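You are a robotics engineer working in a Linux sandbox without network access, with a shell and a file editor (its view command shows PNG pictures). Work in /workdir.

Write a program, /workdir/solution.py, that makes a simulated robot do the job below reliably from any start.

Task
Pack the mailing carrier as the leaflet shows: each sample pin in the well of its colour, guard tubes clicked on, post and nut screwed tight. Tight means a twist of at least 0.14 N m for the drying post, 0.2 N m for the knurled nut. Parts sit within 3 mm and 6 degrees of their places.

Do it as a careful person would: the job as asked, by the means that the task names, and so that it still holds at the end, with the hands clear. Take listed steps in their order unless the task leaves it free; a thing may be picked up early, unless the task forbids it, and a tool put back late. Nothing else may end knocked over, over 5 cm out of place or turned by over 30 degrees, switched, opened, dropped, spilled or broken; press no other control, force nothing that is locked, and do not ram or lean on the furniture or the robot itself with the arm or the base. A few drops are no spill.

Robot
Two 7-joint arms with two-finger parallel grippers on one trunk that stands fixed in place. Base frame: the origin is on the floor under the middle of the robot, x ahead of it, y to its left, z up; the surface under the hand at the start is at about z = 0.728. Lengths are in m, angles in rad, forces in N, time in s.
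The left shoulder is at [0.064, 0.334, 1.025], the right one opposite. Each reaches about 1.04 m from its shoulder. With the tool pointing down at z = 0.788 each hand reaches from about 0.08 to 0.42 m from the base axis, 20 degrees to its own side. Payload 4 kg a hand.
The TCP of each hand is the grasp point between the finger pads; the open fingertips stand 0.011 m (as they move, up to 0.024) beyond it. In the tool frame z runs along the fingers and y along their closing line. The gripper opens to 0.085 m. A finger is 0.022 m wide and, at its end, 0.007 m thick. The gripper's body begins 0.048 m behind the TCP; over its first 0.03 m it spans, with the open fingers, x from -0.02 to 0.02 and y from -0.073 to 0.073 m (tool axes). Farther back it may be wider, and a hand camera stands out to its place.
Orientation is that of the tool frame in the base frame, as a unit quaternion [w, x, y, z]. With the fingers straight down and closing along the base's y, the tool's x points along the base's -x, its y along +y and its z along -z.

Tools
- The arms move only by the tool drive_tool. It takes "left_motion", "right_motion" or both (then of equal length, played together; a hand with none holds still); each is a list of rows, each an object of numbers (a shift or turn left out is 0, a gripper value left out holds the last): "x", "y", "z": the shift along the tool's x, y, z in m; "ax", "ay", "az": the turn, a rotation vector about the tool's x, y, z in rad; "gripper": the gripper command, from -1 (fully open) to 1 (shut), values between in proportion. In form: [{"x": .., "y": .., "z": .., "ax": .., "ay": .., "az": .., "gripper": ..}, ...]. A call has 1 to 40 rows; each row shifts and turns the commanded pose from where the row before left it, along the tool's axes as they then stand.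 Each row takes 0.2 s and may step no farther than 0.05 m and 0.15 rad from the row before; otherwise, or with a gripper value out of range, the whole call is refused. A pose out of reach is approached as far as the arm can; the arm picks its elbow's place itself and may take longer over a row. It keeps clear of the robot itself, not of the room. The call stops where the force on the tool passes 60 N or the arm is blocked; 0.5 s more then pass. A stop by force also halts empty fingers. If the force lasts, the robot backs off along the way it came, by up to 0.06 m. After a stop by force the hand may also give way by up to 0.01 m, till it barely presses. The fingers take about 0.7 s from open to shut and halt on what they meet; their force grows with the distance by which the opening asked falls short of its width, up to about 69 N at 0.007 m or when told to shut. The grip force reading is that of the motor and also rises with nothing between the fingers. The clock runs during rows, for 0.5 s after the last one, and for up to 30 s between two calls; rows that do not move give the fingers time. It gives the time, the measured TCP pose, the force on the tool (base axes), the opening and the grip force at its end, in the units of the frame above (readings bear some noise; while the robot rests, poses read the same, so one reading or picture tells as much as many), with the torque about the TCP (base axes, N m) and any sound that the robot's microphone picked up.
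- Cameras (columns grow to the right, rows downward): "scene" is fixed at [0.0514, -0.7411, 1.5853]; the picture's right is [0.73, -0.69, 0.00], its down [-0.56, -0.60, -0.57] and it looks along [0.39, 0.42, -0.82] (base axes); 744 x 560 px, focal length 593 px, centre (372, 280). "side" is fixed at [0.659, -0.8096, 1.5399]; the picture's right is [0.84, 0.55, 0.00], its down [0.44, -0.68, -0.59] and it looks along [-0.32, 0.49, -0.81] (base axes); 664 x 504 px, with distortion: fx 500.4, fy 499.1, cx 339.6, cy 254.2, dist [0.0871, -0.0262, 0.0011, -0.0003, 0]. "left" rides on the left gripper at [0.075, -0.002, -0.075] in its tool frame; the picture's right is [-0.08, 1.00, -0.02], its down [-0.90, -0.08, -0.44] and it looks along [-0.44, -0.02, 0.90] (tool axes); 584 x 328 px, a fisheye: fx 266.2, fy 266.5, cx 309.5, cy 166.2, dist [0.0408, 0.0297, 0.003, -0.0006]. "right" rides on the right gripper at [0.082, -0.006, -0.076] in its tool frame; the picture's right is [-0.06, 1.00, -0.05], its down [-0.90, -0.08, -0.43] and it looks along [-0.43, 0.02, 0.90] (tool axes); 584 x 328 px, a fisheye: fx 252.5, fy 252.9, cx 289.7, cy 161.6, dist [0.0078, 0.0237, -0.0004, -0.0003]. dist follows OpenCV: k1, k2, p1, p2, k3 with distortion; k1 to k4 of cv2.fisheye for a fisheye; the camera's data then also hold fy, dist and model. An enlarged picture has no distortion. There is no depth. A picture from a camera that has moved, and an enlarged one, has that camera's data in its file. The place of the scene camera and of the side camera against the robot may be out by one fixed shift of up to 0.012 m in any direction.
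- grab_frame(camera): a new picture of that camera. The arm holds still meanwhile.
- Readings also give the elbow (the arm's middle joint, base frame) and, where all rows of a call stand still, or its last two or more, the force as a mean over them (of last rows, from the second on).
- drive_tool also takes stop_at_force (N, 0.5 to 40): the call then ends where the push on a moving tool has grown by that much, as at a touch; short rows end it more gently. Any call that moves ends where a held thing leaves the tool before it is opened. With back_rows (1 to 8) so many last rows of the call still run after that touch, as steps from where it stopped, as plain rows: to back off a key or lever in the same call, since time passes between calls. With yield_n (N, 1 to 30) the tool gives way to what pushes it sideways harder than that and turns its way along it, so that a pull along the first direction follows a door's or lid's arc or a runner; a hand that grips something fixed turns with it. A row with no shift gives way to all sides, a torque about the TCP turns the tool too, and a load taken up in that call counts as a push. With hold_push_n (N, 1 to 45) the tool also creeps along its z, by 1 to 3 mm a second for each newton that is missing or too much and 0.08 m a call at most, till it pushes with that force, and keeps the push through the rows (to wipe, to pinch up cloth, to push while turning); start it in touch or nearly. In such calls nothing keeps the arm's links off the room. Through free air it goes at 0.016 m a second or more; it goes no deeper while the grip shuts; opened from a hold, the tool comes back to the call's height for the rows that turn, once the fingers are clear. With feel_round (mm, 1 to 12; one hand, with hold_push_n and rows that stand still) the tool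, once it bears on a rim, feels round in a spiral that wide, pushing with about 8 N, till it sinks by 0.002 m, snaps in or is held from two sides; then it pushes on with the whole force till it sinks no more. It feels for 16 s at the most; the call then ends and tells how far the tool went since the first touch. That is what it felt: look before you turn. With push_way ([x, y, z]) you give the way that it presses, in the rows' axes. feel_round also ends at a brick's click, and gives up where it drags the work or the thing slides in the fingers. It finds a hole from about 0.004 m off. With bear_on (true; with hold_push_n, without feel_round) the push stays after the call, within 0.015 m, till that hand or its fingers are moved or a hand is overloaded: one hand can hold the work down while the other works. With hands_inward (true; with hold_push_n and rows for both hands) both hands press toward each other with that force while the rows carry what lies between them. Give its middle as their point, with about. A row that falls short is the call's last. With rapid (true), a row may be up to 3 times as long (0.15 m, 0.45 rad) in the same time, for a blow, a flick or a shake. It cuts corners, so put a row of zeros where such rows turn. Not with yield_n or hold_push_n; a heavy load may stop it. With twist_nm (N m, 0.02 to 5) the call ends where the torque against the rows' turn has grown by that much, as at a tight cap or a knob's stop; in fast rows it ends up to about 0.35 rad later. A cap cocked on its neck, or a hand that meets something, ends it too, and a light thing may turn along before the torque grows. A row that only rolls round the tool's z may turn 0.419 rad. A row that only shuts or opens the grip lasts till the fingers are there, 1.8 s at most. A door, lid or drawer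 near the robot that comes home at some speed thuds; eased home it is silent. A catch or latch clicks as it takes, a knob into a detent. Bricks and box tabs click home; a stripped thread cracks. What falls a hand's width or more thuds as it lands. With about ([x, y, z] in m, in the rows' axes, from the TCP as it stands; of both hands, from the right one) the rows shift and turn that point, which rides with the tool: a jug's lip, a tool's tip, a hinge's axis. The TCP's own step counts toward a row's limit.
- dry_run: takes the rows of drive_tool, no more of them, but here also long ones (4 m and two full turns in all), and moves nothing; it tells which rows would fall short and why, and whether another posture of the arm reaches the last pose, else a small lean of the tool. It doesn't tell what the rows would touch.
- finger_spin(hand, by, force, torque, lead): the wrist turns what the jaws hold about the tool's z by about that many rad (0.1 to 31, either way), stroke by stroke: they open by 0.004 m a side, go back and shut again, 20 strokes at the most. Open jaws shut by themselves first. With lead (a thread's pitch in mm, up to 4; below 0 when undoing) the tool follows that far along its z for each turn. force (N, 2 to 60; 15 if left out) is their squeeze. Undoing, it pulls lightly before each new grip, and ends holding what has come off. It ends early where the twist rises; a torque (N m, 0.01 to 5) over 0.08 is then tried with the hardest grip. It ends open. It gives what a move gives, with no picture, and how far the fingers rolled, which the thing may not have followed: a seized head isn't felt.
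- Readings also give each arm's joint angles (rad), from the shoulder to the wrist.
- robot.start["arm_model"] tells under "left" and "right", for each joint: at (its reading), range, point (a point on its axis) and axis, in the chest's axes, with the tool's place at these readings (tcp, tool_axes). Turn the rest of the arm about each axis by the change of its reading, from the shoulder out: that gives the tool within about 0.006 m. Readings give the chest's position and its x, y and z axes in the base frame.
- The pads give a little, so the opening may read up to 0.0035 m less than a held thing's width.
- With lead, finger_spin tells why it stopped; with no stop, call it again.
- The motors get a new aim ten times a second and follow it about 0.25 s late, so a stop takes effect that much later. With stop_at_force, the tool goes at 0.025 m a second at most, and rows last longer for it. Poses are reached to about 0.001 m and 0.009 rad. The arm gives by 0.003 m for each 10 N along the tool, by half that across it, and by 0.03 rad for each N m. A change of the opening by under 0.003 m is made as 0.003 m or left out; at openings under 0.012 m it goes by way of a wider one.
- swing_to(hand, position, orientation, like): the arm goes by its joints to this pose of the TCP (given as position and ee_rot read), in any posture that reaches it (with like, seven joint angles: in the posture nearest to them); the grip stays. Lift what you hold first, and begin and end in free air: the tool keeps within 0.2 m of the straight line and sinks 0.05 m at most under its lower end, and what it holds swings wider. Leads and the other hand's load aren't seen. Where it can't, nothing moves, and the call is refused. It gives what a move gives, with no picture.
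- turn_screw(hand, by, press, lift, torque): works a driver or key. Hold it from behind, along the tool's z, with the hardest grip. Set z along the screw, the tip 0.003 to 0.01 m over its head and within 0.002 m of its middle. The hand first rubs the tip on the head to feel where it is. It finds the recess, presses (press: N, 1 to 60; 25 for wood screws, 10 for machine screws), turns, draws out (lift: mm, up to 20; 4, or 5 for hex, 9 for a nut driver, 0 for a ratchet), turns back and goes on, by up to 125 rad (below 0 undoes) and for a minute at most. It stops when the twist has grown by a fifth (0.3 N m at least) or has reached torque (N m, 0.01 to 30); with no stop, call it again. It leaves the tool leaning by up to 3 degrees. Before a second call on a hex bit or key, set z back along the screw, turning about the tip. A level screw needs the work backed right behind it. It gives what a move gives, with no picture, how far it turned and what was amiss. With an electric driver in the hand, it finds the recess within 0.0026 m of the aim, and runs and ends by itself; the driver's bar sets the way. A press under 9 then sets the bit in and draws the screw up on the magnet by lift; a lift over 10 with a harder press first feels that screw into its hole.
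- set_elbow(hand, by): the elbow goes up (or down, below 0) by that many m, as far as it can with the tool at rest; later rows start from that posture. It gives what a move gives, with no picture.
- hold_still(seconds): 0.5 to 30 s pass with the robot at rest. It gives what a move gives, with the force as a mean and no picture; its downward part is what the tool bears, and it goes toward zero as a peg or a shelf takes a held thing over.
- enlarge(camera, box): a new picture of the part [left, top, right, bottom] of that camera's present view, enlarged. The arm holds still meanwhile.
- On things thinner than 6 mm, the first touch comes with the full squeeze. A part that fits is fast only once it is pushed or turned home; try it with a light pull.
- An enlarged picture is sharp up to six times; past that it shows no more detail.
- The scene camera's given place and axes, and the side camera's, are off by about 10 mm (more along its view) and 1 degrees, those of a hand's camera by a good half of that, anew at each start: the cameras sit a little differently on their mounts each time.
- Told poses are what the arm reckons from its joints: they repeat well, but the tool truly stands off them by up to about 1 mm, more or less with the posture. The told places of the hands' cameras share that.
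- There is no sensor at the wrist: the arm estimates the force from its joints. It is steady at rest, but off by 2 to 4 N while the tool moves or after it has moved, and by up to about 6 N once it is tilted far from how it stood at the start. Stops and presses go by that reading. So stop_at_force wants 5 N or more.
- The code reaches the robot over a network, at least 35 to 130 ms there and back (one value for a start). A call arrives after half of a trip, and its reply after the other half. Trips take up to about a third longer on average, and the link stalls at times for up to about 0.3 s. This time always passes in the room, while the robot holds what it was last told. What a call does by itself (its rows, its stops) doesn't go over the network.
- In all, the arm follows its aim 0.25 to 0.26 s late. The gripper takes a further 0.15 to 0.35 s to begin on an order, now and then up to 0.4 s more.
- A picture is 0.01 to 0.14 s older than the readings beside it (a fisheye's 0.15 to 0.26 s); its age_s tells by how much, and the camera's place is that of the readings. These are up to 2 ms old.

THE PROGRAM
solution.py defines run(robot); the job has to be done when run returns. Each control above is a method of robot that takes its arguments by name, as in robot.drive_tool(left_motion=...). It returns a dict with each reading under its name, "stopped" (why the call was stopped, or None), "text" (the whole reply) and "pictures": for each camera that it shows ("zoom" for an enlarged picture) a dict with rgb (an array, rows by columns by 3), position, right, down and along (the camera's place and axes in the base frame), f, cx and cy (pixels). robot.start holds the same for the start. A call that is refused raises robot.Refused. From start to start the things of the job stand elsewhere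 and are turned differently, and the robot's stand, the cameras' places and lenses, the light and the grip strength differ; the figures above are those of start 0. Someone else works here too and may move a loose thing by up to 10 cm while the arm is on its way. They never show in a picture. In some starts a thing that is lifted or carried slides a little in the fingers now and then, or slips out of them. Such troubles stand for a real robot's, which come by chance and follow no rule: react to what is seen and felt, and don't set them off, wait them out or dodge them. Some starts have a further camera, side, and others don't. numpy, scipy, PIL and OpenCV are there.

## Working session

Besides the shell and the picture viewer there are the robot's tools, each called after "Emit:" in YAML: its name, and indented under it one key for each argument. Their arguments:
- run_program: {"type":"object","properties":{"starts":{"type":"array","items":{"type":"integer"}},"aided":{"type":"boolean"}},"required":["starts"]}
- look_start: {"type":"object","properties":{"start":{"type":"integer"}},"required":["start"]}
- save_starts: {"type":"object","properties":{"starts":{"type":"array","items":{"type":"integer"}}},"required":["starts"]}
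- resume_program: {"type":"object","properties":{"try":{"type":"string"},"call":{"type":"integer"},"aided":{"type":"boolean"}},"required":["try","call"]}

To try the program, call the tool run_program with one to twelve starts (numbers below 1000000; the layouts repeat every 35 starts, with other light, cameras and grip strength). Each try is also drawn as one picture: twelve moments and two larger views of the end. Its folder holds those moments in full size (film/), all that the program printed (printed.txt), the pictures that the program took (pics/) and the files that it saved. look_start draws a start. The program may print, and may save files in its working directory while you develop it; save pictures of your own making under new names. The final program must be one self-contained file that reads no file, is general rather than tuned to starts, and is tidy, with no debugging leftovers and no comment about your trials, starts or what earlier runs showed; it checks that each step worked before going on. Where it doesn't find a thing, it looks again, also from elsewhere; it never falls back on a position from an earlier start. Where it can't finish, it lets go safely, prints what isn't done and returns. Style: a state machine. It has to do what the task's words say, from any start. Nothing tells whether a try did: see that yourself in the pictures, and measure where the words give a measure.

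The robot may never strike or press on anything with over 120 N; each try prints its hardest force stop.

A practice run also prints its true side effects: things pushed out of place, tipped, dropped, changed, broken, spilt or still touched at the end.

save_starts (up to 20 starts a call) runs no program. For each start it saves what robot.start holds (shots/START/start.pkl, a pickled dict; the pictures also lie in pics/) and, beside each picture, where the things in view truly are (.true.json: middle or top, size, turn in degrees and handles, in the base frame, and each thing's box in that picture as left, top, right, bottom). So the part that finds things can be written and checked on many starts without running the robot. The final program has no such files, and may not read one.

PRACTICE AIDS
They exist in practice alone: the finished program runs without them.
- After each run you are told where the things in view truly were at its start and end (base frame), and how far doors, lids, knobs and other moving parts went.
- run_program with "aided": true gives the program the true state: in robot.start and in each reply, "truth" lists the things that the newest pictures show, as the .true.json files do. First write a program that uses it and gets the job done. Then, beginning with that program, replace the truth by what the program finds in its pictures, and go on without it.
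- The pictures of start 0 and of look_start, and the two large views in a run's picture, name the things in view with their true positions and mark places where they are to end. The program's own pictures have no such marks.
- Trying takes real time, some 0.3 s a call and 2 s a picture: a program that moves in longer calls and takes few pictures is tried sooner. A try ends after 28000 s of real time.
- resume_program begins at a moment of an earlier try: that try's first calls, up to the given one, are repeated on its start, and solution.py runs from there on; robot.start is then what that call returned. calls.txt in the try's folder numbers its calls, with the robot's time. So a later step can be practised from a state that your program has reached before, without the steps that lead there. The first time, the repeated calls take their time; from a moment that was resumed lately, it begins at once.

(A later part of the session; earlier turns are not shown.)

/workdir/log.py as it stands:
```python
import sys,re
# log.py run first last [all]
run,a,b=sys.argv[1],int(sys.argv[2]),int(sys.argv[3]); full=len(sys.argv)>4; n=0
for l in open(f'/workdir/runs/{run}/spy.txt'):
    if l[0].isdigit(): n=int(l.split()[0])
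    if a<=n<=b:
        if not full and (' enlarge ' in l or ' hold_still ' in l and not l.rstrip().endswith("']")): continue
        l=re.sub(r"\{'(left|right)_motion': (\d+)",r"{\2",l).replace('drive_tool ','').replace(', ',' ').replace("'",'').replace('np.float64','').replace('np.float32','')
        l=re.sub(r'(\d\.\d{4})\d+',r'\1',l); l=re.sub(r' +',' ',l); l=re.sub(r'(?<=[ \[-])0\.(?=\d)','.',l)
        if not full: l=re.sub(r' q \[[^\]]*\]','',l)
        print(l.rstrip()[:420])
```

```bash
cd /workdir && python3 log.py 014_start3 780 864 all | grep -v ' # fit\| enlarge \|hold_still' | cut -c1-260
```

```text
 # plan tube None [748. 70. 737.] [1. .02 0. ] left tilt 15 w 48 cost 2.3 25.8 to [.413 -.014 .751] cpu 5.02
 # plan tube None [ 699. -171. 736.] [ .82 .48 -.31] right tilt 0 w 36 cost 1.1 24.9 to [.412 -.013 .751] cpu 5.09
 # plan tube None [ 859. -109. 736.] [ .06 1. -0. ] right tilt -29 w 36 cost 4.6 28.5 to [.411 -.005 .756] cpu 5.12
781 1175.7 inspect/look_down/travel r {8} p [.6572 -.1837 .9292] F [.0 2.4 -.5] M [-.33 .09 .01] w .085 .0 q [.1 .7 -.2 1.3 -.1 .9 .6]
 # plan tube None [ 699. -172. 737.] [ .82 .48 -.32] right tilt 0 w 36 cost 1.1 25.0 to [.412 -.012 .751] cpu 4.88
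 # plan tube None [748. 70. 737.] [1. .02 0. ] left tilt 15 w 48 cost 2.3 25.8 to [.413 -.014 .751] cpu 4.98
 # plan tube None [ 859. -109. 736.] [ .06 1. -0. ] right tilt -29 w 36 cost 4.6 28.6 to [.411 -.005 .756] cpu 4.95
 # STATE approach
784 1194.7 state/approach/travel r {4} p [.7022 -.1705 .8242] F [-1.1 .7 .9] M [-.09 -.14 .05] w .0363 .0 q [.2 1.0 .0 .9 -.0 1.2 .3]
 # plan tube None [ 699. -171. 740.] [ .82 .47 -.32] right tilt 0 w 36 cost 1.0 24.8 to [.412 -.012 .751] cpu 4.78
787 1201.5 take/travel r {1} p [.7018 -.1696 .8265] F [-1.2 .7 .6] M [-.15 -.09 .02] w .0363 .1 q [.2 1.0 .0 .9 -.0 1.2 .3]
788 1202.6 take r {3} p [.702 -.1695 .7856] F [-.5 1.6 .2] M [-.49 -.07 .17] w .0363 .0 q [.2 1.1 .0 .9 -.0 1.2 .3]
791 1205.8 take r {7 stop_at_force: 7} p [.7017 -.1696 .7548] F [-.5 1.5 .1] M [-.21 -.2 .18] w .0363 .0 q [.2 1.1 .0 .9 -.0 1.1 .3]
792 1207.1 take/close_fingers/grip r {1} p [.7018 -.1696 .7552] F [-.4 1.4 .1] M [-.24 -.21 .17] w .0238 29.1 q [.2 1.1 .0 .9 -.0 1.1 .3]
793 1208.6 carry/rise r {4} p [.7019 -.1694 .7952] F [-.9 .9 -1.0] M [-.18 -.18 .13] w .0238 29.4 q [.2 1.1 .0 .9 -.0 1.2 .3]
 # plan tube None [ 699. -171. 778.] [ .82 .47 -.32] right tilt 0 w 36 cost 1.0 24.7 to [.411 -.013 .751] cpu 4.77
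796 1217.8 carry/travel r {12} p [.4112 -.0125 .7817] F [-1.2 2.0 .9] M [-.3 -.25 -.04] w .0238 28.7 q [1.3 .8 .5 1.8 -.1 .6 -1.4]
797 1219.4 carry/travel set_elbow r {by: .3} p [.4117 -.0128 .7814] F [-1.6 .8 .6] M [-.27 -.12 -.05] w .0238 28.8 q [1.1 .8 .3 1.8 .2 .6 -1.7] [right hand out of reach approached as far as the arm can: row 1]
800 1221.9 set_down r {3} p [.412 -.0125 .7631] F [-.8 1.0 1.7] M [-.17 .0 .19] w .0238 29.0 q [1.1 .8 .3 1.8 .2 .6 -1.7]
801 1224.6 set_down r {7 stop_at_force: 6} p [.4125 -.0123 .7511] F [-1.2 -.4 4.2] M [-.36 -.16 .13] w .0238 28.7 q [1.1 .8 .3 1.8 .2 .5 -1.8]
802 1225.8 set_down/let_go r {1} p [.4121 -.0116 .7496] F [-1.1 1.2 1.3] M [-.35 -.07 .28] w .0355 .2 q [1.1 .8 .3 1.8 .2 .5 -1.8]
803 1227.3 set_down/rise r {5} p [.4121 -.0117 .8007] F [-1.1 1.4 .6] M [-.28 .05 .04] w .0355 .0 q [1.1 .7 .3 1.8 .2 .7 -1.7]
 # plan tube None [414. -13. 734.] [ .81 -.59 -.01] right tilt -29 w 36 cost 1.7 13.2 to [.467 .018 .752] cpu .29
804 1229.6 inspect/look_down/travel r {7} p [.4252 .0312 .929] F [.2 1.6 .4] M [-.5 -.03 -.12] w .0846 .0 q [.8 .5 -.1 1.7 .3 .8 -.9]
 # plan tube None [416. -12. 734.] [ .8 -.6 -0. ] right tilt -29 w 36 cost 1.7 13.1 to [.467 .019 .752] cpu .33
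 # STATE approach
807 1234.8 state/approach/travel r {9} p [.4257 -.0183 .8189] F [-1.5 .6 .1] M [-.19 -.06 .0] w .0359 .0 q [.3 .8 -.2 1.5 -.4 1.1 -.9]
 # plan tube None [415. -11. 734.] [ .81 -.59 0. ] right tilt -35 w 36 cost 1.9 13.1 to [.462 .02 .754] cpu .19
810 1237.1 take/travel r {1} p [.4266 -.0194 .8191] F [-1.0 .8 .2] M [-.2 -.03 .23] w .0359 .0 q [.3 .9 -.2 1.5 -.4 1.2 -.8]
811 1238.2 take r {3} p [.4263 -.0194 .7793] F [-1.1 2.0 .6] M [-.24 -.04 .17] w .0359 .2 q [.3 1.0 -.2 1.5 -.4 1.1 -.8]
814 1241.2 take r {6 stop_at_force: 7} p [.4272 -.0203 .7491] F [-.4 2.1 -.1] M [-.3 -.08 .17] w .0359 .2 q [.3 1.0 -.2 1.5 -.4 1.0 -.8]
815 1242.5 take/close_fingers/grip r {1} p [.4271 -.0203 .7492] F [-.3 2.2 .3] M [-.34 -.06 .18] w .0242 28.4 q [.3 1.0 -.2 1.5 -.4 1.0 -.8]
816 1243.9 carry/rise r {4} p [.4272 -.0205 .7893] F [-1.1 .8 -.5] M [-.08 -.1 .06] w .0242 29.0 q [.3 .9 -.2 1.5 -.4 1.1 -.8]
 # plan tube None [416. -12. 774.] [ .81 -.59 0. ] right tilt -35 w 36 cost 1.9 13.1 to [.462 .021 .754] cpu .05
819 1249.1 carry/travel r {17} p [.4622 .0205 .7848] F [-.2 1.2 .1] M [-.06 -.12 -.12] w .0242 29.1 q [.2 1.0 -.3 2.3 .6 -.9 .3]
822 1251.4 set_down r {3} p [.4624 .0203 .7654] F [-.1 .9 -.2] M [.02 -.09 .04] w .0242 28.2 q [.2 1.0 -.3 2.3 .6 -.9 .3]
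823 1253.4 set_down r {7 stop_at_force: 6} p [.4624 .0211 .755] F [.0 .8 3.6] M [-.21 -.07 -.01] w .0242 28.6 q [.2 1.1 -.3 2.2 .6 -.9 .3]
824 1254.5 set_down/let_go r {1} p [.4621 .021 .7539] F [.0 1.0 .9] M [-.13 -.21 .01] w .0359 .0 q [.2 1.1 -.3 2.2 .6 -.9 .3]
825 1256.1 set_down/rise r {5} p [.4618 .0214 .8032] F [.4 1.3 -.8] M [.14 -.19 -.2] w .0359 .1 q [.2 .9 -.3 2.3 .6 -.8 .3]
 # plan tube None [469. 34. 741.] [ 0. -0. 1.] left tilt 0 w 36 cost 1.0 1.5 to [.614 .118 .804] cpu .83
 # STATE approach
826 1261.1 approach/travel/park r {18} p [.3143 -.4481 1.0608] F [-.8 .8 .2] M [-.14 -.12 .03] w .0359 .1 q [-.8 -.1 -.4 1.9 -.0 1.3 .0]
827 1265.6 state/approach/travel l {14} p [.47 .0358 .8312] F [-.8 .0 1.3] M [.04 -.06 .13] w .0363 .1 q [-2.1 -.8 -2.3 1.6 -.7 1.1 .5]
828 1267.7 state/approach/travel set_elbow l {by: .3} p [.4701 .0362 .831] F [-.6 .9 -.1] M [-.12 -.08 .02] w .0363 .0 q [-2.5 -.7 -3.0 1.6 -.2 .9 .1] [left hand out of reach approached as far as the arm can: row 1]
 # plan tube None [469. 34. 741.] [ 0. -0. 1.] left tilt 0 w 36 cost .5 1.1 to [.614 .118 .804] cpu .42
831 1270.0 take/travel l {1} p [.469 .0342 .8308] F [-.3 .9 -.2] M [.0 -.07 .02] w .0363 .0 q [-2.4 -.7 -2.9 1.6 -.2 .9 .1]
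832 1270.9 take/travel set_elbow l {by: .3} p [.469 .0343 .8308] F [-.4 1.0 -.3] M [-.01 -.08 .02] w .0363 .1 q [-2.4 -.7 -2.9 1.6 -.2 .9 .1] [left hand out of reach approached as far as the arm can: row 1]
833 1272.8 take l {3} p [.4691 .0337 .7913] F [.0 1.1 1.1] M [-.04 .01 .03] w .0363 .2 q [-2.3 -.8 -2.8 1.6 -.4 .8 .2]
836 1275.9 take l {7 stop_at_force: 7} p [.4688 .0334 .7596] F [-.9 .8 .5] M [-.18 -.12 .02] w .0363 .1 q [-2.3 -.9 -2.7 1.6 -.5 .8 .4]
837 1277.6 take/close_fingers/grip l {1} p [.4688 .0334 .7598] F [-.7 .7 .6] M [-.17 -.1 .02] w .0242 29.9 q [-2.3 -.9 -2.7 1.6 -.5 .8 .4]
838 1279.0 carry/rise l {4} p [.4684 .0334 .8006] F [-.9 1.8 -1.0] M [-.29 -.14 -.06] w .0242 29.6 q [-2.2 -.8 -2.6 1.6 -.5 .9 .3]
 # plan tube None [469. 34. 781.] [ 0. -0. 1.] left tilt 0 w 36 cost .5 1.1 to [.614 .118 .804] cpu .04
841 1285.9 carry/travel l {17} p [.6141 .119 .852] F [-1.4 .4 .7] M [-.04 -.19 -.09] w .0242 30.1 q [-2.5 -.9 -2.4 1.2 2.5 -1.2 -2.2]
842 1287.4 carry/travel set_elbow l {by: .3} p [.6138 .1187 .8513] F [-.5 1.0 .0] M [-.07 -.23 -.03] w .0242 29.6 q [-2.6 -.9 -2.8 1.2 2.8 -1.1 -2.4] [left hand out of reach approached as far as the arm can: row 1]
 # STATE align
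846 1290.6 state/align l {5} p [.6138 .1179 .8177] F [-.2 2.0 .2] M [-.22 -.07 .03] w .0242 29.1 q [-2.6 -.9 -2.6 1.2 2.7 -1.1 -2.3]
850 1293.2 state/align l {1} p [.6138 .1186 .8125] F [.0 1.9 .9] M [-.15 -.08 -.01] w .0242 29.3 q [-2.5 -.9 -2.6 1.2 2.6 -1.1 -2.3]
851 1295.9 insert l {11 stop_at_force: 8} p [.614 .1184 .804] F [-1.0 1.4 5.7] M [-.13 .03 .16] w .0242 30.2 q [-2.5 -1.0 -2.5 1.2 2.5 -1.1 -2.2]
 # inserted tube [ .52 -.4 .92]
855 1299.3 click/press_home/press l {6 hold_push_n: 14 push_way: [-.0044 -.0001 .9999]} p [.6143 .1184 .8038] F [-1.8 1.5 13.0] M [-.18 .09 .17] w .0242 29.4 q [-2.5 -1.0 -2.5 1.2 2.5 -1.1 -2.2]
856 1300.5 click/press_home/grip l {1} p [.6143 .1182 .8038] F [-1.9 1.3 13.1] M [-.15 .07 .19] w .0242 72.5 q [-2.5 -1.0 -2.5 1.2 2.5 -1.1 -2.2]
857 1302.3 click/press_home/press l {6 hold_push_n: 22 push_way: [-.0037 .0061 .9999]} p [.6141 .1182 .803] F [-4.9 1.9 22.1] M [.03 .35 .02] w .0242 72.5 q [-2.5 -1.0 -2.4 1.2 2.5 -1.1 -2.2] [heard: snap]
858 1304.0 let_go/ease_off/press l {6 hold_push_n: 4 push_way: [-.0019 .0053 .9999]} p [.614 .1183 .8031] F [.6 -.2 3.7] M [-.06 .17 .0] w .0242 72.3 q [-2.5 -1.0 -2.4 1.2 2.5 -1.1 -2.2]
859 1305.0 check/let_go l {1} p [.6137 .1195 .8007] F [.2 .8 -.2] M [.03 -.07 .03] w .0359 .1 q [-2.5 -1.0 -2.4 1.2 2.5 -1.1 -2.2]
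860 1306.7 check/rise l {5} p [.6137 .1191 .8512] F [-.7 .6 -.2] M [-.03 -.04 -.03] w .0359 .1 q [-2.5 -.9 -2.4 1.2 2.5 -1.2 -2.2]
 # plan tube None [748. 70. 737.] [1. .02 0. ] left tilt 15 w 48 cost 1.8 25.7 to [.413 -.014 .751] cpu 5.24
 # plan tube None [ 859. -109. 736.] [ .06 1. -0. ] right tilt -29 w 36 cost 4.9 29.3 to [.411 -.005 .756] cpu 4.95
864 1328.2 inspect/look_down/travel l {29} p [.3943 .0287 .9146] F [-.4 .8 .5] M [-.09 -.03 -.16] w .085 .1 q [-1.7 -1.0 -1.4 1.9 1.9 -1.5 -1.4]
```

```bash
cd /workdir && cat src/80_plan.py
```

```text
# ---------------------------------------------------------------------------------------------
# The steps of the job, and how to take hold of a part for one
# ---------------------------------------------------------------------------------------------

@dataclass(frozen=True)
class Handling:
    """How a kind of part is handled. Lengths are in mm, angles in degrees."""
    width: float         # between the jaws
    lowest_pad: float    # how far over its foot the fingertips stay
    pinch_lying: float   # how far from its foot it is taken when it lies
    squeeze: float       # by how much the opening asked falls short of the width
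    tilt_at_seat: float  # how far the fingers may lean when it is fitted
    entry: float         # the height over its seat at which it first meets the carrier
    entered: float       # the height over its seat down to which it slides without force


HANDLING = {
    "pin": Handling(22.5, 11.5, 15, 4, 21, 10, 1.5),
    "tube": Handling(22.4, 13, 20, 5, 21, 7, 2.5),
    "post": Handling(24.3, 56, 55, 5, 1, 13, 7),
    "cover": Handling(35.6, 79, 85, 7, 41, 60, 2.5),
    "washer": Handling(26, 1.5, 4, 3, 11, 22, 3),
    "nut": Handling(28, 6, 11, 5, 1, 14, 10.3),
}
THREAD_PITCH = 1.25 * MM
# The hue of each kind, if it has one, and its least and greatest saturation.
COLOURS = {"pin": (None, 0.17, 1), "tube": (None, 0, 1), "post": (None, 0, 1), "cover": (None, 0, 1),
           "washer": (10, 0.35, 1), "nut": (45, 0.3, 1)}
LEAST_TWIST = {"post": 0.14, "nut": 0.2}
TWIST_DOUBT = 0.22  # by how many N m a single reading of the twist may be off
STANDING_UP_TILT = 70
DETOUR = 10.0


@dataclass(eq=False)
class Step:
    """A part of that kind goes onto the carrier, with its foot at seat."""
    kind: str
    seat: np.ndarray
    well: int | None = None

    @property
    def sort(self):
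        return self.kind, self.well


def leaflet_steps(scale):
    wells = WELL_CIRCLE * heading(around(6))
    seats = ([("pin", well + UP * WELL_FLOOR, number) for number, well in enumerate(wells)]
             + [("tube", well + UP * 40.7, None) for well in wells]
             + [(kind, UP * height, None) for kind, height in
                (("post", WELL_FLOOR), ("cover", 14.7), ("washer", 107.7), ("nut", 116.05))])
    return [Step(kind, seat * scale * MM, well) for kind, seat, well in seats]


@dataclass
class Grip:
    """A way to take a part: the tool's pose, the part's width between the jaws and their opening."""
    tool: Pose
    width: float
    opening: float = 0.0
    arm: Arm | None = None
    cost: float = np.inf

    def tilt_on(self, part):
        """By how many degrees the fingers lean from the part's axis."""
        return angle_between(self.tool.axis, -part.pose.axis) / DEG


@dataclass
class Plan:
    """Take part with grip and bring the tool to goal: at the seat of step or, with none, on the table."""
    part: Part
    grip: Grip
    goal: Pose
    footing: np.ndarray
    step: Step | None = None
    cost: float = 0.0


def cheapest(choices):
    return min((choice for choice in choices if choice and choice.cost < np.inf),
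               key=lambda choice: choice.cost, default=None)


class Planner:
    """Chooses arm, grip and goal. A part may have to be laid more handily, or stood up, on its way."""

    def __init__(self, cell, scale):
        self.cell, self.mm = cell, scale * MM
        self.free_places = []

    def note_place(self, footing):
        """Where a part stood on the bare table, another can be set down later."""
        if abs(footing[2] - self.cell.table) < 3 * MM and not near_any(footing, self.free_places, 0.02):
            self.free_places.append(footing)

    def grips(self, part):
        """All ways to take the part, as lists of those that hold it alike."""
        rule, axis = HANDLING[part.kind], part.pose.axis
        width = rule.width * self.mm

        def grip(R, point, bite, width):
            return Grip(Pose(point + R[:, 2] * (bite - fingertip(width)), R), width)

        if not part.pose.lying:
            up, lowest = axis * np.sign(axis[2]), rule.lowest_pad * self.mm - part.shape.height / 2
            for tilt in np.radians([0, 10, -10, 20, -20, 30, 40] if part.pose.upright else [-25, -31, -37]):
                height = (lowest if part.pose.upright else -7 * MM) + MM * (4 * np.cos(tilt) + 11 * abs(np.sin(tilt)))
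                yield [grip(turn_onto(UP, up) @ tool_turn(azimuth, tilt), part.middle + up * height, 4 * MM, width)
                       for azimuth in around(24)]
            return
        pinch = part.pose.outward(UP * rule.pinch_lying * self.mm)
        ways = [(0, tilt, 0, pinch, width) for tilt in (0, 15, -22, -29, 30, -35, 45, 55)]
        ways += [(0, tilt, roll, pinch, width) for tilt in (0, 20, 32, -30) for roll in (-17, 17, -24, 24)]
        if part.kind == "tube":
            ways += [(90, tilt, 0, part.middle, part.shape.height) for tilt in (0, -15, 15, 30, 45)]
        for (*angles, point, span), half_turn in itertools.product(ways, (0, np.pi)):
            aside, tilt, roll = np.radians(angles)
            R = turn(axis * roll) @ tool_turn(azimuth_of(axis) + aside + half_turn, tilt)
            corner = 11 * MM * abs(R[2, 0]) + (span / 2 + 9 * MM) * abs(R[2, 1])
            room = point[2] - part.footing[2] - 1.2 * MM
            yield [grip(R, point, min((corner - room) / R[2, 2], 6 * MM), span)]

    def pose_cost(self, arm, tool, opening, obstacles, lift):
        """How awkward and how tight it is to bring the tool down by lift to that pose."""
        strain = arm.chain.strain(tool, tool.shifted(UP * lift))
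        if strain == np.inf:
            return strain
        boxes = arm.boxes(opening)
        gaps, heights = self.cell.gaps(tool, boxes, obstacles)
        for height in np.arange(0.025, lift + 0.02, 0.03) if gaps.min() > 0 else ():
            gaps = np.minimum(gaps, self.cell.gaps(tool.shifted(UP * height), boxes, obstacles)[0])
        fingers, rest = gaps[:4].min() / MM, min(gaps[4:].min(), heights[4:].min()) / MM
        if fingers < 0.4 or rest < 3:
            return np.inf
        return strain + 3 / fingers + 8 / rest + 0.03 * abs(arm.chain.posture(tool)[6])

    def usable_grips(self, part, arms, most_tilt):
        """The best grip of each arm for each way to hold the part that leans no more from its axis."""
        obstacles = self.cell.obstacles(part)
        for grips, arm in itertools.product(self.grips(part), arms):
            if grips[0].tilt_on(part) < most_tilt:
                effort = (2 * angle_between(grips[0].tool.axis, -UP) + 18 * grips[0].tool.R[2, 1] ** 2
                          + length(arm.tool.p - self.cell.carrier.middle))
                for slack, extra in ((12 * MM, 0.0), (6 * MM, 1.5)):
                    best = cheapest(replace(grip, arm=arm, opening=grip.width + slack, cost=effort + extra
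                                            + self.pose_cost(arm, grip.tool, grip.width + slack, obstacles, HOVER))
                                    for grip in grips)
                    if best:
                        yield best
                        break

    def deliver(self, part, grip, targets, step=None):
        """The best plan to bring the part in that grip to one of the targets: (pose, cost) pairs."""
        obstacles, held = self.cell.obstacles(part), part.pose.inverse() @ grip.tool
        lift = self.clear_height(step) if step else HOVER

        def plan_for(pose, cost):
            goal = pose @ held
            if pose.lying:
                lean = np.arctan2(np.cross(UP, goal.axis) @ pose.axis, -goal.axis[2])
                goal = goal.turned(turn(pose.axis * lean), pose.p)
            return Plan(part, grip, goal, part.shape.footing(pose), step,
                        grip.cost + cost + self.pose_cost(grip.arm, goal, grip.opening, obstacles, lift))

        return cheapest(itertools.starmap(plan_for, targets))

    def transfer(self, part, grips, targets, step=None):
        best = None
        for grip in sorted(grips, key=lambda grip: grip.cost):
            if targets and (best is None or grip.cost + min(cost for _, cost in targets) + 0.6 < best.cost):
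                best = cheapest([best, self.deliver(part, grip, targets, step)])
        return best

    def clear_height(self, step):
        """How high over its seat a part is clear of all that is on the carrier."""
        return self.cell.carrier.shape.height - step.seat[2] + 0.012

    def rest_places(self, part):
        """The best few of the places where parts have stood that are free now."""
        others = cKDTree(flat(self.cell.obstacles(part)))
        rooms = [others.query(flat(place))[0] - part.shape.radius for place in self.free_places]
        ranked = sorted(zip(rooms, self.free_places), key=lambda pair: length(
            pair[1] - self.cell.carrier.pose.p + [0.12, 0, 0]) - 4 * min(pair[0], 0.04))
        return [place for room, place in ranked if room > 0.008][:5]

    @staticmethod
    def upright_at(part, foot, cost):
        upright = turn_onto(part.pose.axis, UP) @ part.pose.R
        return [(Pose(foot, turn(UP * yaw) @ upright), cost) for yaw in around(18)]

    def seat_targets(self, part, step):
        return self.upright_at(part, self.cell.carrier.pose.outward(step.seat), 0.0)

    def standing_targets(self, part):
        """Upright poses on free places from which one arm can take the part straight to the carrier."""
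        def serves(arm, *points):
            return arm.chain.strain(*(Pose(p + UP * 0.14, tool_turn(azimuth_of(p - arm.chain.shoulder), 0.0))
                                      for p in points)) < np.inf

        return [target for rank, place in enumerate(self.rest_places(part))
                if any(serves(arm, place, self.cell.carrier.pose.p) for arm in self.cell.arms)
                and not (part.pose.upright and length(place - part.pose.p) < 0.03)
                for target in self.upright_at(part, place, DETOUR + 0.25 * rank)]

    def lying_targets(self, part):
        """Lying poses on free places from which the part can be stood up."""
        start, standing, targets, known = part.pose, self.standing_targets(part), [], {}

        def stand_up_cost(grip):
            hold = grip.arm, *np.round(part.pose.axis @ grip.tool.R, 2)
            if hold not in known:
                plan = self.deliver(part, grip, standing)
                known[hold] = plan.cost - grip.cost if plan else np.inf
            return grip.cost + known[hold]

        for place, axis in itertools.product(self.rest_places(part), heading(around(10))):
            part.pose = part.shape.resting(turn_onto(UP, axis), place)
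            costs = map(stand_up_cost, self.usable_grips(part, self.cell.arms, STANDING_UP_TILT))
            targets.append((part.pose, DETOUR + min(costs, default=np.inf)))
        part.pose = start
        return [target for target in targets if target[1] < np.inf]

    def plan(self, part, step, arms, held=None):
        """How to bring the part nearer to its step's seat, with one of the arms or in the grip held."""
        def grips(most_tilt):
            if held:
                return [held] if held.tilt_on(part) < most_tilt + 4 else []
            return self.usable_grips(part, arms, most_tilt)

        direct = step and self.transfer(part, grips(HANDLING[part.kind].tilt_at_seat),
                                        self.seat_targets(part, step), step)
        upright = direct or self.transfer(part, grips(STANDING_UP_TILT), self.standing_targets(part))
        if upright or (part.pose.upright and not held):
            return upright
        return self.transfer(part, grips(180), self.lying_targets(part))
```

```bash
cd /workdir && python3 log.py 014_start3 0 830 all | grep -v ' # \| enlarge \|hold_still' | grep ' l {' | sed -E 's/ F \[[^]]*\] M \[[^]]*\]//' | cut -c1-220 | tail -40
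```

```text
704 961.3 let_go/ease_off/press l {6 hold_push_n: 4 push_way: [-.0063 -.0003 .9999]} p [.643 .0805 .8036] w .0238 72.9 q [.4 1.0 .1 1.0 -.1 1.1 .2]
705 962.4 check/let_go l {1} p [.6425 .0807 .8026] w .0363 .0 q [.4 1.0 .1 1.0 -.1 1.1 .2]
706 964.0 check/rise l {5} p [.6425 .081 .8527] w .0363 .0 q [.4 .9 .1 1.0 -.1 1.2 .2]
710 984.1 inspect/look_down/travel l {6} p [.4545 -.0336 .9166] w .085 .0 q [.5 .5 -.3 1.6 -.0 .8 .6]
713 1004.3 inspect/look_down/travel l {3} p [.3894 .0509 .9163] w .085 .1 q [.3 .3 -.3 2.0 -.1 .6 .7]
716 1024.7 inspect/look_down/travel l {8} p [.6536 .148 .916] w .085 .0 q [.4 .7 .1 1.4 -.1 .8 .1]
719 1049.2 state/approach/travel l {21} p [.6927 .1559 .8246] w .0363 .0 q [.2 .9 .3 1.4 -1.1 .9 -1.8]
722 1051.6 take/travel l {1} p [.6913 .155 .8263] w .0363 .0 q [.2 .9 .3 1.4 -1.1 .9 -1.8]
723 1052.8 take l {3} p [.6915 .1557 .7852] w .0363 .1 q [.2 1.0 .3 1.4 -1.1 .9 -1.7]
726 1055.9 take l {7 stop_at_force: 7} p [.6912 .1552 .7552] w .0363 .0 q [.2 1.0 .3 1.4 -1.2 .8 -1.7]
727 1057.1 take/close_fingers/grip l {1} p [.6912 .1552 .7552] w .0238 31.6 q [.2 1.0 .3 1.4 -1.2 .8 -1.7]
728 1058.4 carry/rise l {4} p [.6917 .1558 .7949] w .0238 31.1 q [.2 1.0 .3 1.4 -1.1 .9 -1.8]
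731 1067.2 carry/travel l {33} p [.4114 .0067 .7856] w .0238 32.3 q [-.4 1.3 -.8 2.2 .9 -.4 .7]
732 1069.3 carry/travel set_elbow l {by: .3} p [.4115 .0066 .786] w .0238 31.6 q [.0 1.0 -.2 2.2 1.2 -.9 .2] [left hand out of reach approached as far as the arm can: row 1]
735 1071.7 set_down l {3} p [.4104 .007 .7672] w .0238 31.6 q [.0 1.1 -.2 2.2 1.2 -.9 .2]
736 1073.6 set_down l {7 stop_at_force: 6} p [.4114 .0068 .7568] w .0238 31.9 q [.0 1.1 -.2 2.2 1.2 -.9 .3]
737 1074.8 set_down/let_go l {1} p [.4114 .0068 .7548] w .0355 .1 q [.0 1.1 -.2 2.2 1.2 -.9 .3]
738 1076.3 set_down/rise l {5} p [.4106 .0072 .8051] w .0355 .1 q [.0 1.0 -.2 2.3 1.2 -.9 .1]
739 1081.1 state/approach/travel l {11} p [.4141 -.0132 .8315] w .0355 .1 q [1.3 .9 1.0 1.7 2.3 -1.1 -2.5]
740 1083.3 state/approach/travel set_elbow l {by: .3} p [.4145 -.0137 .831] w .0355 .1 q [.9 .7 .3 1.7 2.9 -.8 -2.9] [left hand out of reach approached as far as the arm can: row 1]
743 1085.7 take/travel l {1} p [.4151 -.0154 .8316] w .0355 .1 q [.9 .7 .3 1.6 2.9 -.9 -2.9]
744 1086.9 take l {3} p [.4146 -.0158 .7914] w .0355 .1 q [1.0 .8 .4 1.7 2.7 -.8 -2.8]
747 1090.0 take l {7 stop_at_force: 7} p [.4146 -.0155 .7612] w .0355 .1 q [1.1 .9 .6 1.7 2.5 -.8 -2.6]
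748 1091.2 take/close_fingers/grip l {1} p [.4147 -.0154 .7615] w .0238 30.3 q [1.1 .9 .6 1.7 2.5 -.8 -2.6]
749 1092.5 carry/rise l {4} p [.4147 -.0157 .8019] w .0238 31.4 q [1.2 .8 .6 1.7 2.6 -.9 -2.6]
752 1100.1 carry/travel l {28} p [.6239 .0365 .8521] w .0238 30.9 q [.8 1.1 .9 1.0 2.4 -1.4 -1.4]
753 1101.9 carry/travel set_elbow l {by: .3} p [.6244 .0363 .8524] w .0238 30.5 q [.6 1.0 .4 1.0 2.8 -1.3 -1.6] [left hand out of reach approached as far as the arm can: row 1]
757 1105.0 state/align l {5} p [.6247 .0361 .8198] w .0238 30.7 q [.7 1.0 .5 1.0 2.7 -1.2 -1.5]
761 1107.4 state/align l {1} p [.6248 .0362 .814] w .0238 30.4 q [.7 1.0 .5 1.0 2.7 -1.2 -1.5]
762 1110.4 insert l {12 stop_at_force: 8} p [.6248 .0362 .806] w .0238 30.7 q [.7 1.0 .5 1.0 2.7 -1.2 -1.5]
766 1113.7 click/press_home/press l {6 hold_push_n: 14 push_way: [-.0047 -.0036 .9999]} p [.6251 .0359 .8058] w .0238 30.7 q [.7 1.0 .5 1.0 2.7 -1.2 -1.5]
767 1114.9 click/press_home/grip l {1} p [.6251 .0359 .8058] w .0238 73.2 q [.7 1.0 .5 1.0 2.7 -1.2 -1.5]
768 1116.7 click/press_home/press l {6 hold_push_n: 22 push_way: [-.0068 .0023 .9999]} p [.6249 .0362 .8044] w .0238 73.0 q [.7 1.0 .5 1.0 2.7 -1.2 -1.5] [heard: snap]
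769 1118.4 let_go/ease_off/press l {6 hold_push_n: 4 push_way: [-.0068 .0023 .9999]} p [.6247 .0362 .8045] w .0238 72.5 q [.7 1.0 .5 1.0 2.7 -1.2 -1.5]
770 1120.0 check/let_go l {1} p [.6247 .0363 .8044] w .0363 .1 q [.7 1.0 .5 1.0 2.7 -1.2 -1.5]
771 1121.5 check/rise l {5} p [.6242 .0361 .852] w .0363 .0 q [.7 1.0 .5 1.0 2.7 -1.3 -1.5]
775 1146.9 look_down/travel/park l {34} p [.3141 .4475 1.0612] w .0363 .1 q [-1.7 .6 -2.0 1.8 .6 1.6 -.8]
776 1149.3 look_down/travel/park set_elbow l {by: .3} p [.3139 .4474 1.0611] w .0363 .3 q [-2.2 .1 -1.9 1.8 .1 1.3 -.1] [left hand out of reach approached as far as the arm can: row 1]
827 1265.6 state/approach/travel l {14} p [.47 .0358 .8312] w .0363 .1 q [-2.1 -.8 -2.3 1.6 -.7 1.1 .5]
828 1267.7 state/approach/travel set_elbow l {by: .3} p [.4701 .0362 .831] w .0363 .0 q [-2.5 -.7 -3.0 1.6 -.2 .9 .1] [left hand out of reach approached as far as the arm can: row 1]
```

```bash
cd /workdir && cat hooks.py; for s in 3 4 6 7 8 9; do echo == $s; grep 'park' runs/014_start$s/spy.txt | sed -E 's/.* (l|r) \{.* q (\[[^]]*\]).*/\1 \2/' | tr '\n' ';' | cut -c1-1500; echo; done
```

```text
# ---- dev hooks ----
import pickle, time, traceback
np.set_printoptions(precision=4, suppress=True, linewidth=200)
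PICS = []
_look = Arm.look
def _logged_look(self, point, radius):
    pic = _look(self, point, radius)
    if pic is not None:
        d = {k: v for k, v in pic.data.items() if k != 'rgb'}
        PICS.append(dict(n=self.robot.last_zoom, side=self.side, data=d, cam=(pic.camera.p, pic.camera.R), tool=(pic.tool.p, pic.tool.R), opening=float(self.opening), point=point, radius=radius,
                         by=[f.name for f in traceback.extract_stack()[-5:-1]]))
        pic.n = self.robot.last_zoom
    return pic
Arm.look = _logged_look
class Spy:
    def __init__(s, robot):
        s._r = robot; s.start = robot.start; s.Refused = robot.Refused; s.n = 0; s.t = 0; s.real = {}; s.log = open('spy.txt', 'w'); s.last_zoom = 0; s.truth = robot.start.get('truth')
    def __getattr__(s, name):
        def call(**kw):
            t = time.time(); s.n += 1
            try: r = getattr(s._r, name)(**kw)
            except s.Refused as e:
                print(s.n, name, 'REFUSED', e, file=s.log, flush=True); raise
            s.real[name] = s.real.get(name, 0) + time.time() - t; s.t = r.get('time', s.t)
            if r.get('truth'): s.truth = r['truth']
            if r['pictures']: s.last_zoom += 1
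            h = kw.get('hand') or kw.get('camera') or ('left' if 'left_motion' in kw else 'right')
            by = [f.name for f in traceback.extract_stack()[-7:-2] if f.name not in ('drive', 'move', '_logged_look', 'wrapper', 'run', 'main', 'settle', 'go', '<module>', '_run_code')][-3:]
            args = {k: (len(v) if k.endswith('motion') else v) for k, v in kw.items() if k not in ('hand', 'camera', 'like', 'orientation')}
            if h + '_position' in r:
                extra = [l for l in r['text'].split('\n') if not l.startswith(('left_', 'right_', 'chest', 'time', 'truth')) and 'joints allow' not in l]
                info = f"p {r[h+'_position']} F {r[h+'_force']} M {r[h+'_moment']} w {r[h+'_opening']} {r[h+'_finger_force']} q {np.round(r[h+'_joint angles'],1).tolist()} {extra or ''}"
            else: info = f'pic {s.last_zoom}'
            print(s.n, s.t, '/'.join(by), name, h[0], args, info, file=s.log, flush=True)
            return r
        return call
def finish_dev(robot, t0, extra=None):
    pickle.dump((PICS, extra), open('pics.pkl', 'wb'))
    print('real', round(time.time() - t0), {k: round(v) for k, v in robot.real.items()}, 'cpu', round(time.process_time()))

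SPY = None
def DEBUG(*a):
    print('   #', *[np.round(x, 2) if isinstance(x, (float, np.ndarray, np.floating)) else x for x in a], file=SPY.log, flush=True)
FITS = []
_fit_pose = fit_pose
def fit_pose(picture, shape, guess, play, axes=np.eye(3), **kw):
    f = _fit_pose(picture, shape, guess, play, axes, **kw)
    st = [x.name for x in traceback.extract_stack()]
    if 'scan' not in st and 'spot_carrier' not in st and picture is not None:
        by = [n for n in st if hasattr(Packer, n)][-1]
        d = (f.pose.outward(shape.middle) - guess.outward(shape.middle)) @ axes / MM
        if all(g['n'] != picture.n or g['support'] < f.support - 0.03 for g in FITS[-30:]):
            DEBUG('fit', by, 'pic', picture.n, 'sup', f.support, 'shown', f.shown, 'moved', d, 'deg', angle_between(f.pose.axis, guess.axis) / DEG)
        FITS.append(dict(n=picture.n, by=by, lathes=[(l.outside, l.bore, l.at) for l in shape.lathes], pose=(f.pose.p, f.pose.R), guess=(guess.p, guess.R), support=f.support))
    return f
_plan = Planner.plan
def _logged_plan(self, part, *a):
    t = time.process_time(); p = _plan(self, part, *a)
    DEBUG('plan', part.kind, part.well, np.round(part.middle * 1e3), part.pose.axis, p and f"{p.grip.arm.side} tilt {round(np.arcsin(p.grip.tool.R[2,0]) / DEG)} w {round(p.grip.opening * 1e3)} cost {p.grip.cost:.1f} {p.cost:.1f} to {np.round(p.goal.p, 3).tolist()}", 'cpu', time.process_time() - t)
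    return p
Planner.plan = _logged_plan
_scan = Survey.scan
def scan(self, *a):
    def names(): return {(p.kind[0:2] + str('' if p.well is None else p.well), bool(p.support), tuple(np.round(p.middle * 1e3).astype(int).tolist()), round(p.support, 2)) for p in self.cell.parts}
    def only(A, B): return [(x[0], x[2], x[3]) for x in A if not any(x[:2] == y[:2] and length(np.subtract(x[2], y[2])) < 8 for y in B)]
    A = names(); _scan(self, *a); B = names()
    if only(A, B) or only(B, A): DEBUG('scan pic', SPY.last_zoom, 'gone', only(A, B), 'new', only(B, A), 'missing', self.missing())
Survey.scan = scan
_sb = Setback.__init__
def _sb_init(self, text):
    DEBUG('SETBACK', text); Exception.__init__(self, f'[{SPY.n}] {text}')
Setback.__init__ = _sb_init
import io
class _Out(pickle.Pickler):
    def persistent_id(s, o):
        if isinstance(o, Spy): return 'SPY'
        if isinstance(o, type) and globals().get(o.__name__) is o and o.__module__ == Pose.__module__: return o.__name__
class _In(pickle.Unpickler):
    def persistent_load(s, k): return globals()[k]
def _keep(name):
    inner = getattr(Packer, name)
    def state(self):
        if SPY.n: _Out(open(f'state_{SPY.n}.pkl', 'wb')).dump((self, name))
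        if SPY.t > LIMIT: raise RuntimeError('time limit')
        DEBUG('STATE', name)
        return inner(self)
    state.__name__ = name
    setattr(Packer, name, state)
for _n in ('approach', 'align', 'recover'): _keep(_n)
LIMIT, RESUME = 2900, None
def run(robot):
    global SPY
    t0 = time.time(); SPY = Spy(robot)
    if RESUME:
        import base64, zlib
        SPY.n = RESUME[0]; P, name = _In(io.BytesIO(zlib.decompress(base64.b64decode(RESUME[1])))).load()
        P.find_base = getattr(P, name)
    else: P = Packer(SPY)
    try: main(P)
    except Exception: print(traceback.format_exc())
    c = P.cell
    print('sim', SPY.t, 'calls', SPY.n, end=' ')
    finish_dev(SPY, t0, P.survey and dict(scale=P.planner.mm / MM, base=(c.carrier.pose.p, c.carrier.pose.R), table=c.table, fits=FITS, edges=P.survey.edges, sheet=P.survey.sheet,
        hues=list(P.survey.hues.values()), parts=[(p.kind, p.well, p.pose.p, p.pose.R) for p in c.parts], free=P.planner.free_places))
def main(P): P.run()
== 3
l [0.2, -0.1, 0.6, 1.9, 0.1, 1.3, -0.1];l [0.2, -0.1, 0.6, 1.9, 0.1, 1.3, -0.1];r [-0.1, -0.1, 0.3, 1.9, 0.0, 1.3, -0.0];l [-0.3, -0.1, 0.2, 1.9, 0.0, 1.3, -0.0];r [-0.1, -0.1, 0.3, 1.9, 0.0, 1.3, -0.0];l [-0.4, -0.1, 0.1, 1.9, 0.0, 1.3, -0.0];r [-0.1, -0.1, 0.3, 1.9, 0.0, 1.3, -0.0];l [-0.1, -0.1, 0.3, 1.9, 0.0, 1.3, -0.0];r [0.1, -0.1, 0.5, 1.9, 0.0, 1.3, -0.1];l [0.1, -0.1, 0.5, 1.9, 0.0, 1.3, -0.0];l [0.1, -0.1, 0.5, 1.9, 0.0, 1.3, -0.0];r [0.1, -0.1, 0.5, 1.9, 0.0, 1.3, -0.0];r [0.1, -0.1, 0.5, 1.9, 0.0, 1.3, -0.0];l [-0.0, -0.1, 0.4, 1.9, 0.0, 1.3, -0.0];r [0.1, -0.1, 0.5, 1.9, 0.0, 1.3, -0.1];r [0.1, -0.1, 0.5, 1.9, 0.0, 1.3, -0.0];l [0.0, -0.1, 0.4, 1.9, 0.0, 1.3, -0.0];r [0.1, -0.1, 0.5, 1.9, 0.0, 1.3, -0.1];l [0.3, -0.1, 0.6, 1.9, 0.1, 1.3, -0.1];l [0.3, -0.1, 0.6, 1.9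, 0.1, 1.3, -0.1];r [0.0, -0.1, 0.4, 1.9, 0.0, 1.3, -0.0];l [0.1, -0.1, 0.5, 1.9, 0.0, 1.3, -0.0];l [0.1, -0.1, 0.5, 1.9, 0.0, 1.3, -0.1];r [-1.4, -0.1, -0.9, 1.9, -0.1, 1.3, 0.1];r [-1.4, -0.1, -0.9, 1.9, -0.1, 1.3, 0.1];l [-1.7, 0.6, -2.0, 1.8, 0.6, 1.6, -0.8];l [-2.2, 0.1, -1.9, 1.8, 0.1, 1.3, -0.1];r [-0.8, -0.1, -0.4, 1.9, -0.0, 1.3, 0.0];l [0.3, -0.1, 0.6, 1.9, 0.1, 1.3, -0.1];l [0.3, -0.1, 0.6, 1.9, 0.1, 1.3, -0.1];r [-0.4, -0.1, 0.0, 1.9, 0.0, 1.3, -0.0];

== 4
l [-0.8, -0.1, -0.3, 1.9, -0.0, 1.3, 0.0];r [-0.1, -0.1, 0.4, 1.9, 0.0, 1.3, -0.0];l [0.1, -0.1, 0.5, 1.9, 0.0, 1.3, -0.1];r [0.1, -0.1, 0.5, 1.9, 0.0, 1.3, -0.0];l [0.1, -0.1, 0.5, 1.9, 0.0, 1.3, -0.0];r [-0.1, -0.1, 0.3, 1.9, 0.0, 1.3, -0.0];l [0.1, -0.1, 0.5, 1.9, 0.0, 1.3, -0.0];l [0.1, -0.1, 0.5, 1.9, 0.0, 1.3, -0.0];r [-0.1, -0.1, 0.3, 1.9, 0.0, 1.3, -0.0];l [-0.2, -0.1, 0.2, 1.9, 0.0, 1.3, -0.0];r [-0.2, -0.1, 0.2, 1.9, 0.0, 1.3, -0.0];l [-0.2, -0.1, 0.3, 1.9, 0.0, 1.3, -0.0];r [-0.3, -0.1, 0.2, 1.9, 0.0, 1.3, 0.0];l [-0.2, -0.1, 0.2, 1.9, 0.0, 1.3, -0.0];r [-0.3, -0.1, 0.2, 1.9, 0.0, 1.3, -0.0];l [-0.1, -0.1, 0.3, 1.9, 0.0, 1.3, -0.0];r [-0.4, -0.1, 0.1, 1.9, 0.0, 1.3, 0.0];l [-0.3, -0.1, 0.1, 1.9, 0.0, 1.3, 0.0];r [-0.4, -0.1, 0.1, 1.9, 0.0, 1.3, -0.0];l [-0.3, -0.1, 0.1, 1.9, 0.0, 1.3, -0.0];r [-0.4, -0.1, 0.1, 1.9, 0.0, 1.3, -0.0];l [-0.2, -0.1, 0.2, 1.9, 0.0, 1.3, -0.0];r [-0.4, -0.1, 0.0, 1.9, -0.0, 1.3, 0.0];l [0.3, -0.1, 0.7, 1.9, 0.1, 1.3, -0.1];l [0.3, -0.1, 0.7, 1.9, 0.1, 1.3, -0.1];r [-0.1, -0.1, 0.3, 1.9, 0.0, 1.3, -0.0];l [-0.0, -0.1, 0.4, 1.9, 0.0, 1.3, -0.0];r [0.2, -0.1, 0.6, 1.9, 0.1, 1.3, -0.1];r [0.2, -0.1, 0.6, 1.9, 0.1, 1.3, -0.1];

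== 6
l [-0.6, -0.1, -0.2, 1.9, -0.0, 1.3, 0.0];r [-0.0, -0.1, 0.4, 1.9, 0.0, 1.3, -0.0];l [-0.4, -0.1, 0.1, 1.9, 0.0, 1.3, -0.0];r [-0.0, -0.1, 0.4, 1.9, 0.0, 1.3, -0.0];l [-0.3, -0.1, 0.1, 1.9, 0.0, 1.3, -0.0];r [-0.2, -0.1, 0.2, 1.9, 0.0, 1.3, -0.0];l [0.3, -0.1, 0.7, 1.9, 0.1, 1.3, -0.1];l [0.3, -0.1, 0.7, 1.9, 0.1, 1.3, -0.1];r [-0.2, -0.1, 0.2, 1.9, 0.0, 1.3, -0.0];l [0.2, -0.1, 0.6, 1.9, 0.1, 1.3, -0.1];l [0.2, -0.1, 0.6, 1.9, 0.1, 1.3, -0.1];r [-0.2, -0.1, 0.3, 1.9, 0.0, 1.3, -0.0];l [0.0, -0.1, 0.4, 1.9, 0.0, 1.3, -0.0];r [-0.2, -0.1, 0.2, 1.9, 0.0, 1.3, -0.0];l [-0.0, -0.1, 0.4, 1.9, 0.0, 1.3, -0.0];r [-0.3, -0.1, 0.2, 1.9, 0.0, 1.3, -0.0];l [-0.0, -0.1, 0.4, 1.9, 0.0, 1.3, -0.0];r [-0.2, -0.1, 0.2, 1.9, 0.0, 1.3, -0.0];l [0.3, -0.1, 0.7, 1.9, 0.1, 1.3, -0.1];l [0.3, -0.1, 0.7, 1.9, 0.1, 1.3, -0.1];r [-0.3, -0.1, 0.1, 1.9, 0.0, 1.3, -0.0];l [1.1, -0.3, 1.2, 1.9, 0.3, 1.4, -0.4];l [0.8, -0.2, 1.0, 1.9, 0.2, 1.3, -0.2];r [-0.1, -0.1, 0.3, 1.9, 0.0, 1.3, -0.0];l [0.7, -0.2, 1.0, 1.9, 0.2, 1.3, -0.2];l [-0.1, -0.1, 0.3, 1.9, 0.0, 1.3, -0.0];r [-0.1, -0.1, 0.4, 1.9, 0.0, 1.3, -0.0];l [-0.3, -0.1, 0.2, 1.9, 0.0, 1.3, -0.0];r [-0.1, -0.1, 0.3, 1.9, 0.0, 1.3, -0.0];l [-0.2, -0.1, 0.2, 1.9, 0.0, 1.3, -0.0];r [-0.2, -0.1, 0.2, 1.9, 0.0, 1.3, -0.0];l [-0.2, -0.1, 0.2, 1.9, 0.0, 1.3, -0.0];r [-0.2, -0.1, 0.2, 1.9, 0.0, 1.3, -0.0];l [0.1, -0.1, 0.5, 1.9, 0.0, 1.3, -0.0];r [-0.3, -0.1, 0.1, 1.9, 0.0, 1.3, -0.0];l [0.8, -0.2, 1.1, 1.9, 0.2, 1.3, -0.2];l [0.5, -0.1, 0.9, 1.9, 0.1, 1.3, -

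== 7
r [0.2, -0.1, 0.6, 1.9, 0.1, 1.3, -0.1];r [0.2, -0.1, 0.6, 1.9, 0.1, 1.3, -0.1];l [-0.1, -0.1, 0.3, 1.9, 0.0, 1.3, -0.0];r [0.0, -0.1, 0.4, 1.9, 0.0, 1.3, -0.0];l [-0.3, -0.1, 0.1, 1.9, 0.0, 1.3, -0.0];r [0.1, -0.1, 0.5, 1.9, 0.0, 1.3, -0.0];l [-0.0, -0.1, 0.4, 1.9, 0.0, 1.3, -0.0];r [0.0, -0.1, 0.4, 1.9, 0.0, 1.3, -0.0];l [-0.1, -0.1, 0.4, 1.9, 0.0, 1.3, -0.0];r [-0.3, -0.1, 0.1, 1.9, 0.0, 1.3, 0.0];l [-0.2, -0.1, 0.3, 1.9, 0.0, 1.3, -0.0];r [-1.0, -0.1, -0.5, 1.9, -0.0, 1.3, 0.1];r [-1.0, -0.0, -0.5, 1.9, -0.0, 1.3, 0.1];

== 8
r [0.3, -0.1, 0.6, 1.9, 0.1, 1.3, -0.1];r [0.3, -0.1, 0.6, 1.9, 0.1, 1.3, -0.1];l [-0.1, -0.1, 0.3, 1.9, 0.0, 1.3, -0.0];r [-0.5, -0.1, -0.1, 1.9, -0.0, 1.3, 0.0];l [0.2, -0.1, 0.6, 1.9, 0.0, 1.3, -0.1];l [0.2, -0.1, 0.6, 1.9, 0.0, 1.3, -0.1];r [-0.1, -0.1, 0.3, 1.9, 0.0, 1.3, -0.0];l [-0.1, -0.1, 0.3, 1.9, 0.0, 1.3, -0.0];r [-0.1, -0.1, 0.3, 1.9, 0.0, 1.3, -0.0];l [0.1, -0.1, 0.5, 1.9, 0.0, 1.3, -0.1];l [0.1, -0.1, 0.5, 1.9, 0.0, 1.3, -0.1];r [-1.2, -0.1, -0.7, 1.9, -0.0, 1.3, 0.1];r [-1.2, -0.1, -0.7, 1.9, -0.0, 1.3, 0.1];

== 9
l [0.5, -0.1, 0.9, 1.9, 0.1, 1.3, -0.1];l [0.5, -0.1, 0.9, 1.9, 0.1, 1.3, -0.1];r [0.4, -0.1, 0.8, 1.9, 0.1, 1.3, -0.1];r [0.4, -0.1, 0.8, 1.9, 0.1, 1.3, -0.1];l [0.2, -0.1, 0.6, 1.9, 0.0, 1.3, -0.0];l [0.2, -0.1, 0.6, 1.9, 0.0, 1.3, -0.1];r [-0.2, -0.1, 0.3, 1.9, 0.0, 1.3, -0.0];l [-0.2, -0.1, 0.2, 1.9, 0.0, 1.3, -0.0];r [-0.1, -0.1, 0.3, 1.9, 0.0, 1.3, -0.0];l [-0.1, -0.1, 0.3, 1.9, 0.0, 1.3, -0.0];r [-0.2, -0.1, 0.3, 1.9, 0.0, 1.3, -0.0];l [-0.1, -0.1, 0.3, 1.9, 0.0, 1.3, -0.0];r [-0.2, -0.1, 0.2, 1.9, 0.0, 1.3, -0.0];l [-0.3, -0.1, 0.1, 1.9, 0.0, 1.3, -0.0];r [-0.7, -0.1, -0.2, 1.9, -0.0, 1.3, 0.0];l [0.0, -0.1, 0.4, 1.9, 0.0, 1.3, -0.0];r [-0.5, -0.1, -0.1, 1.9, -0.0, 1.3, 0.0];l [-0.2, -0.1, 0.2, 1.9, 0.0, 1.3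, -0.0];r [-0.6, -0.1, -0.1, 1.9, -0.0, 1.3, 0.0];
```

```bash
cd /workdir && ls runs/014_start3 | head -20; ls runs/014_start3/film; ls runs | tail -30; cat runs/014_start3/printed.txt
```

```text
calls.txt
film
film.png
pics
pics.pkl
printed.txt
solution.py
spy.txt
state_1008.pkl
state_1021.pkl
state_1042.pkl
state_1056.pkl
state_1070.pkl
state_1094.pkl
state_1107.pkl
state_1154.pkl
state_1160.pkl
state_1204.pkl
state_1210.pkl
state_1254.pkl
00_0s.png
01_76s.png
02_126s.png
03_251s.png
04_484s.png
05_741s.png
06_913s.png
07_1273s.png
08_1767s.png
09_2289s.png
10_2546s.png
11_2919s.png
007_start10
007_start11
007_start2
007_start3
007_start4
007_start5
007_start6
007_start7
007_start8
007_start9
008_start10
008_start11
009_start10
009_start11
009_start4
010_start10
011_start0
011_start1
011_start10
011_start11
011_start2
011_start5
012_start5
013_start5
014_start3
014_start4
014_start6
014_start7
014_start8
014_start9
take: [432] the tube has shifted
approach: [872] stopped in row 35 (left hand): the force on the tool passed its limit at 129 N (the readings are from after the stop); the commanded pose is now the measured one
choose: [1042] there is no tube that can be taken
screw: [1154] the post does not run down its thread
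screw: [1204] the post does not run down its thread
screw: [1254] the post does not run down its thread
screw: [1304] the post does not run down its thread
screw: [1354] the post does not run down its thread
tighten: [1538] the post does not get tight
insert: [1786] the washer does not show in the fingers
insert: [1833] the washer does not go onto its seat
screw: [1944] the nut does not run down its thread
screw: [1994] the nut does not run down its thread
Traceback (most recent call last):
  File "solution.py", line 2013, in run
    try: main(P)
         ~~~~^^^
  File "solution.py", line 2019, in main
    def main(P): P.run()
                 ~~~~~^^
  File "solution.py", line 1478, in run
    state = state() if self.attempts < self.PATIENCE else self.give_up()
            ~~~~~^^
  File "solution.py", line 1998, in state
    if SPY.t > LIMIT: raise RuntimeError('time limit')
                      ^^^^^^^^^^^^^^^^^^^^^^^^^^^^^^^^
RuntimeError: time limit

sim 2919.4 calls 1994 real 4125 {'drive_tool': 1980, 'set_elbow': 53, 'hold_still': 418, 'enlarge': 638, 'swing_to': 6} cpu 817
```

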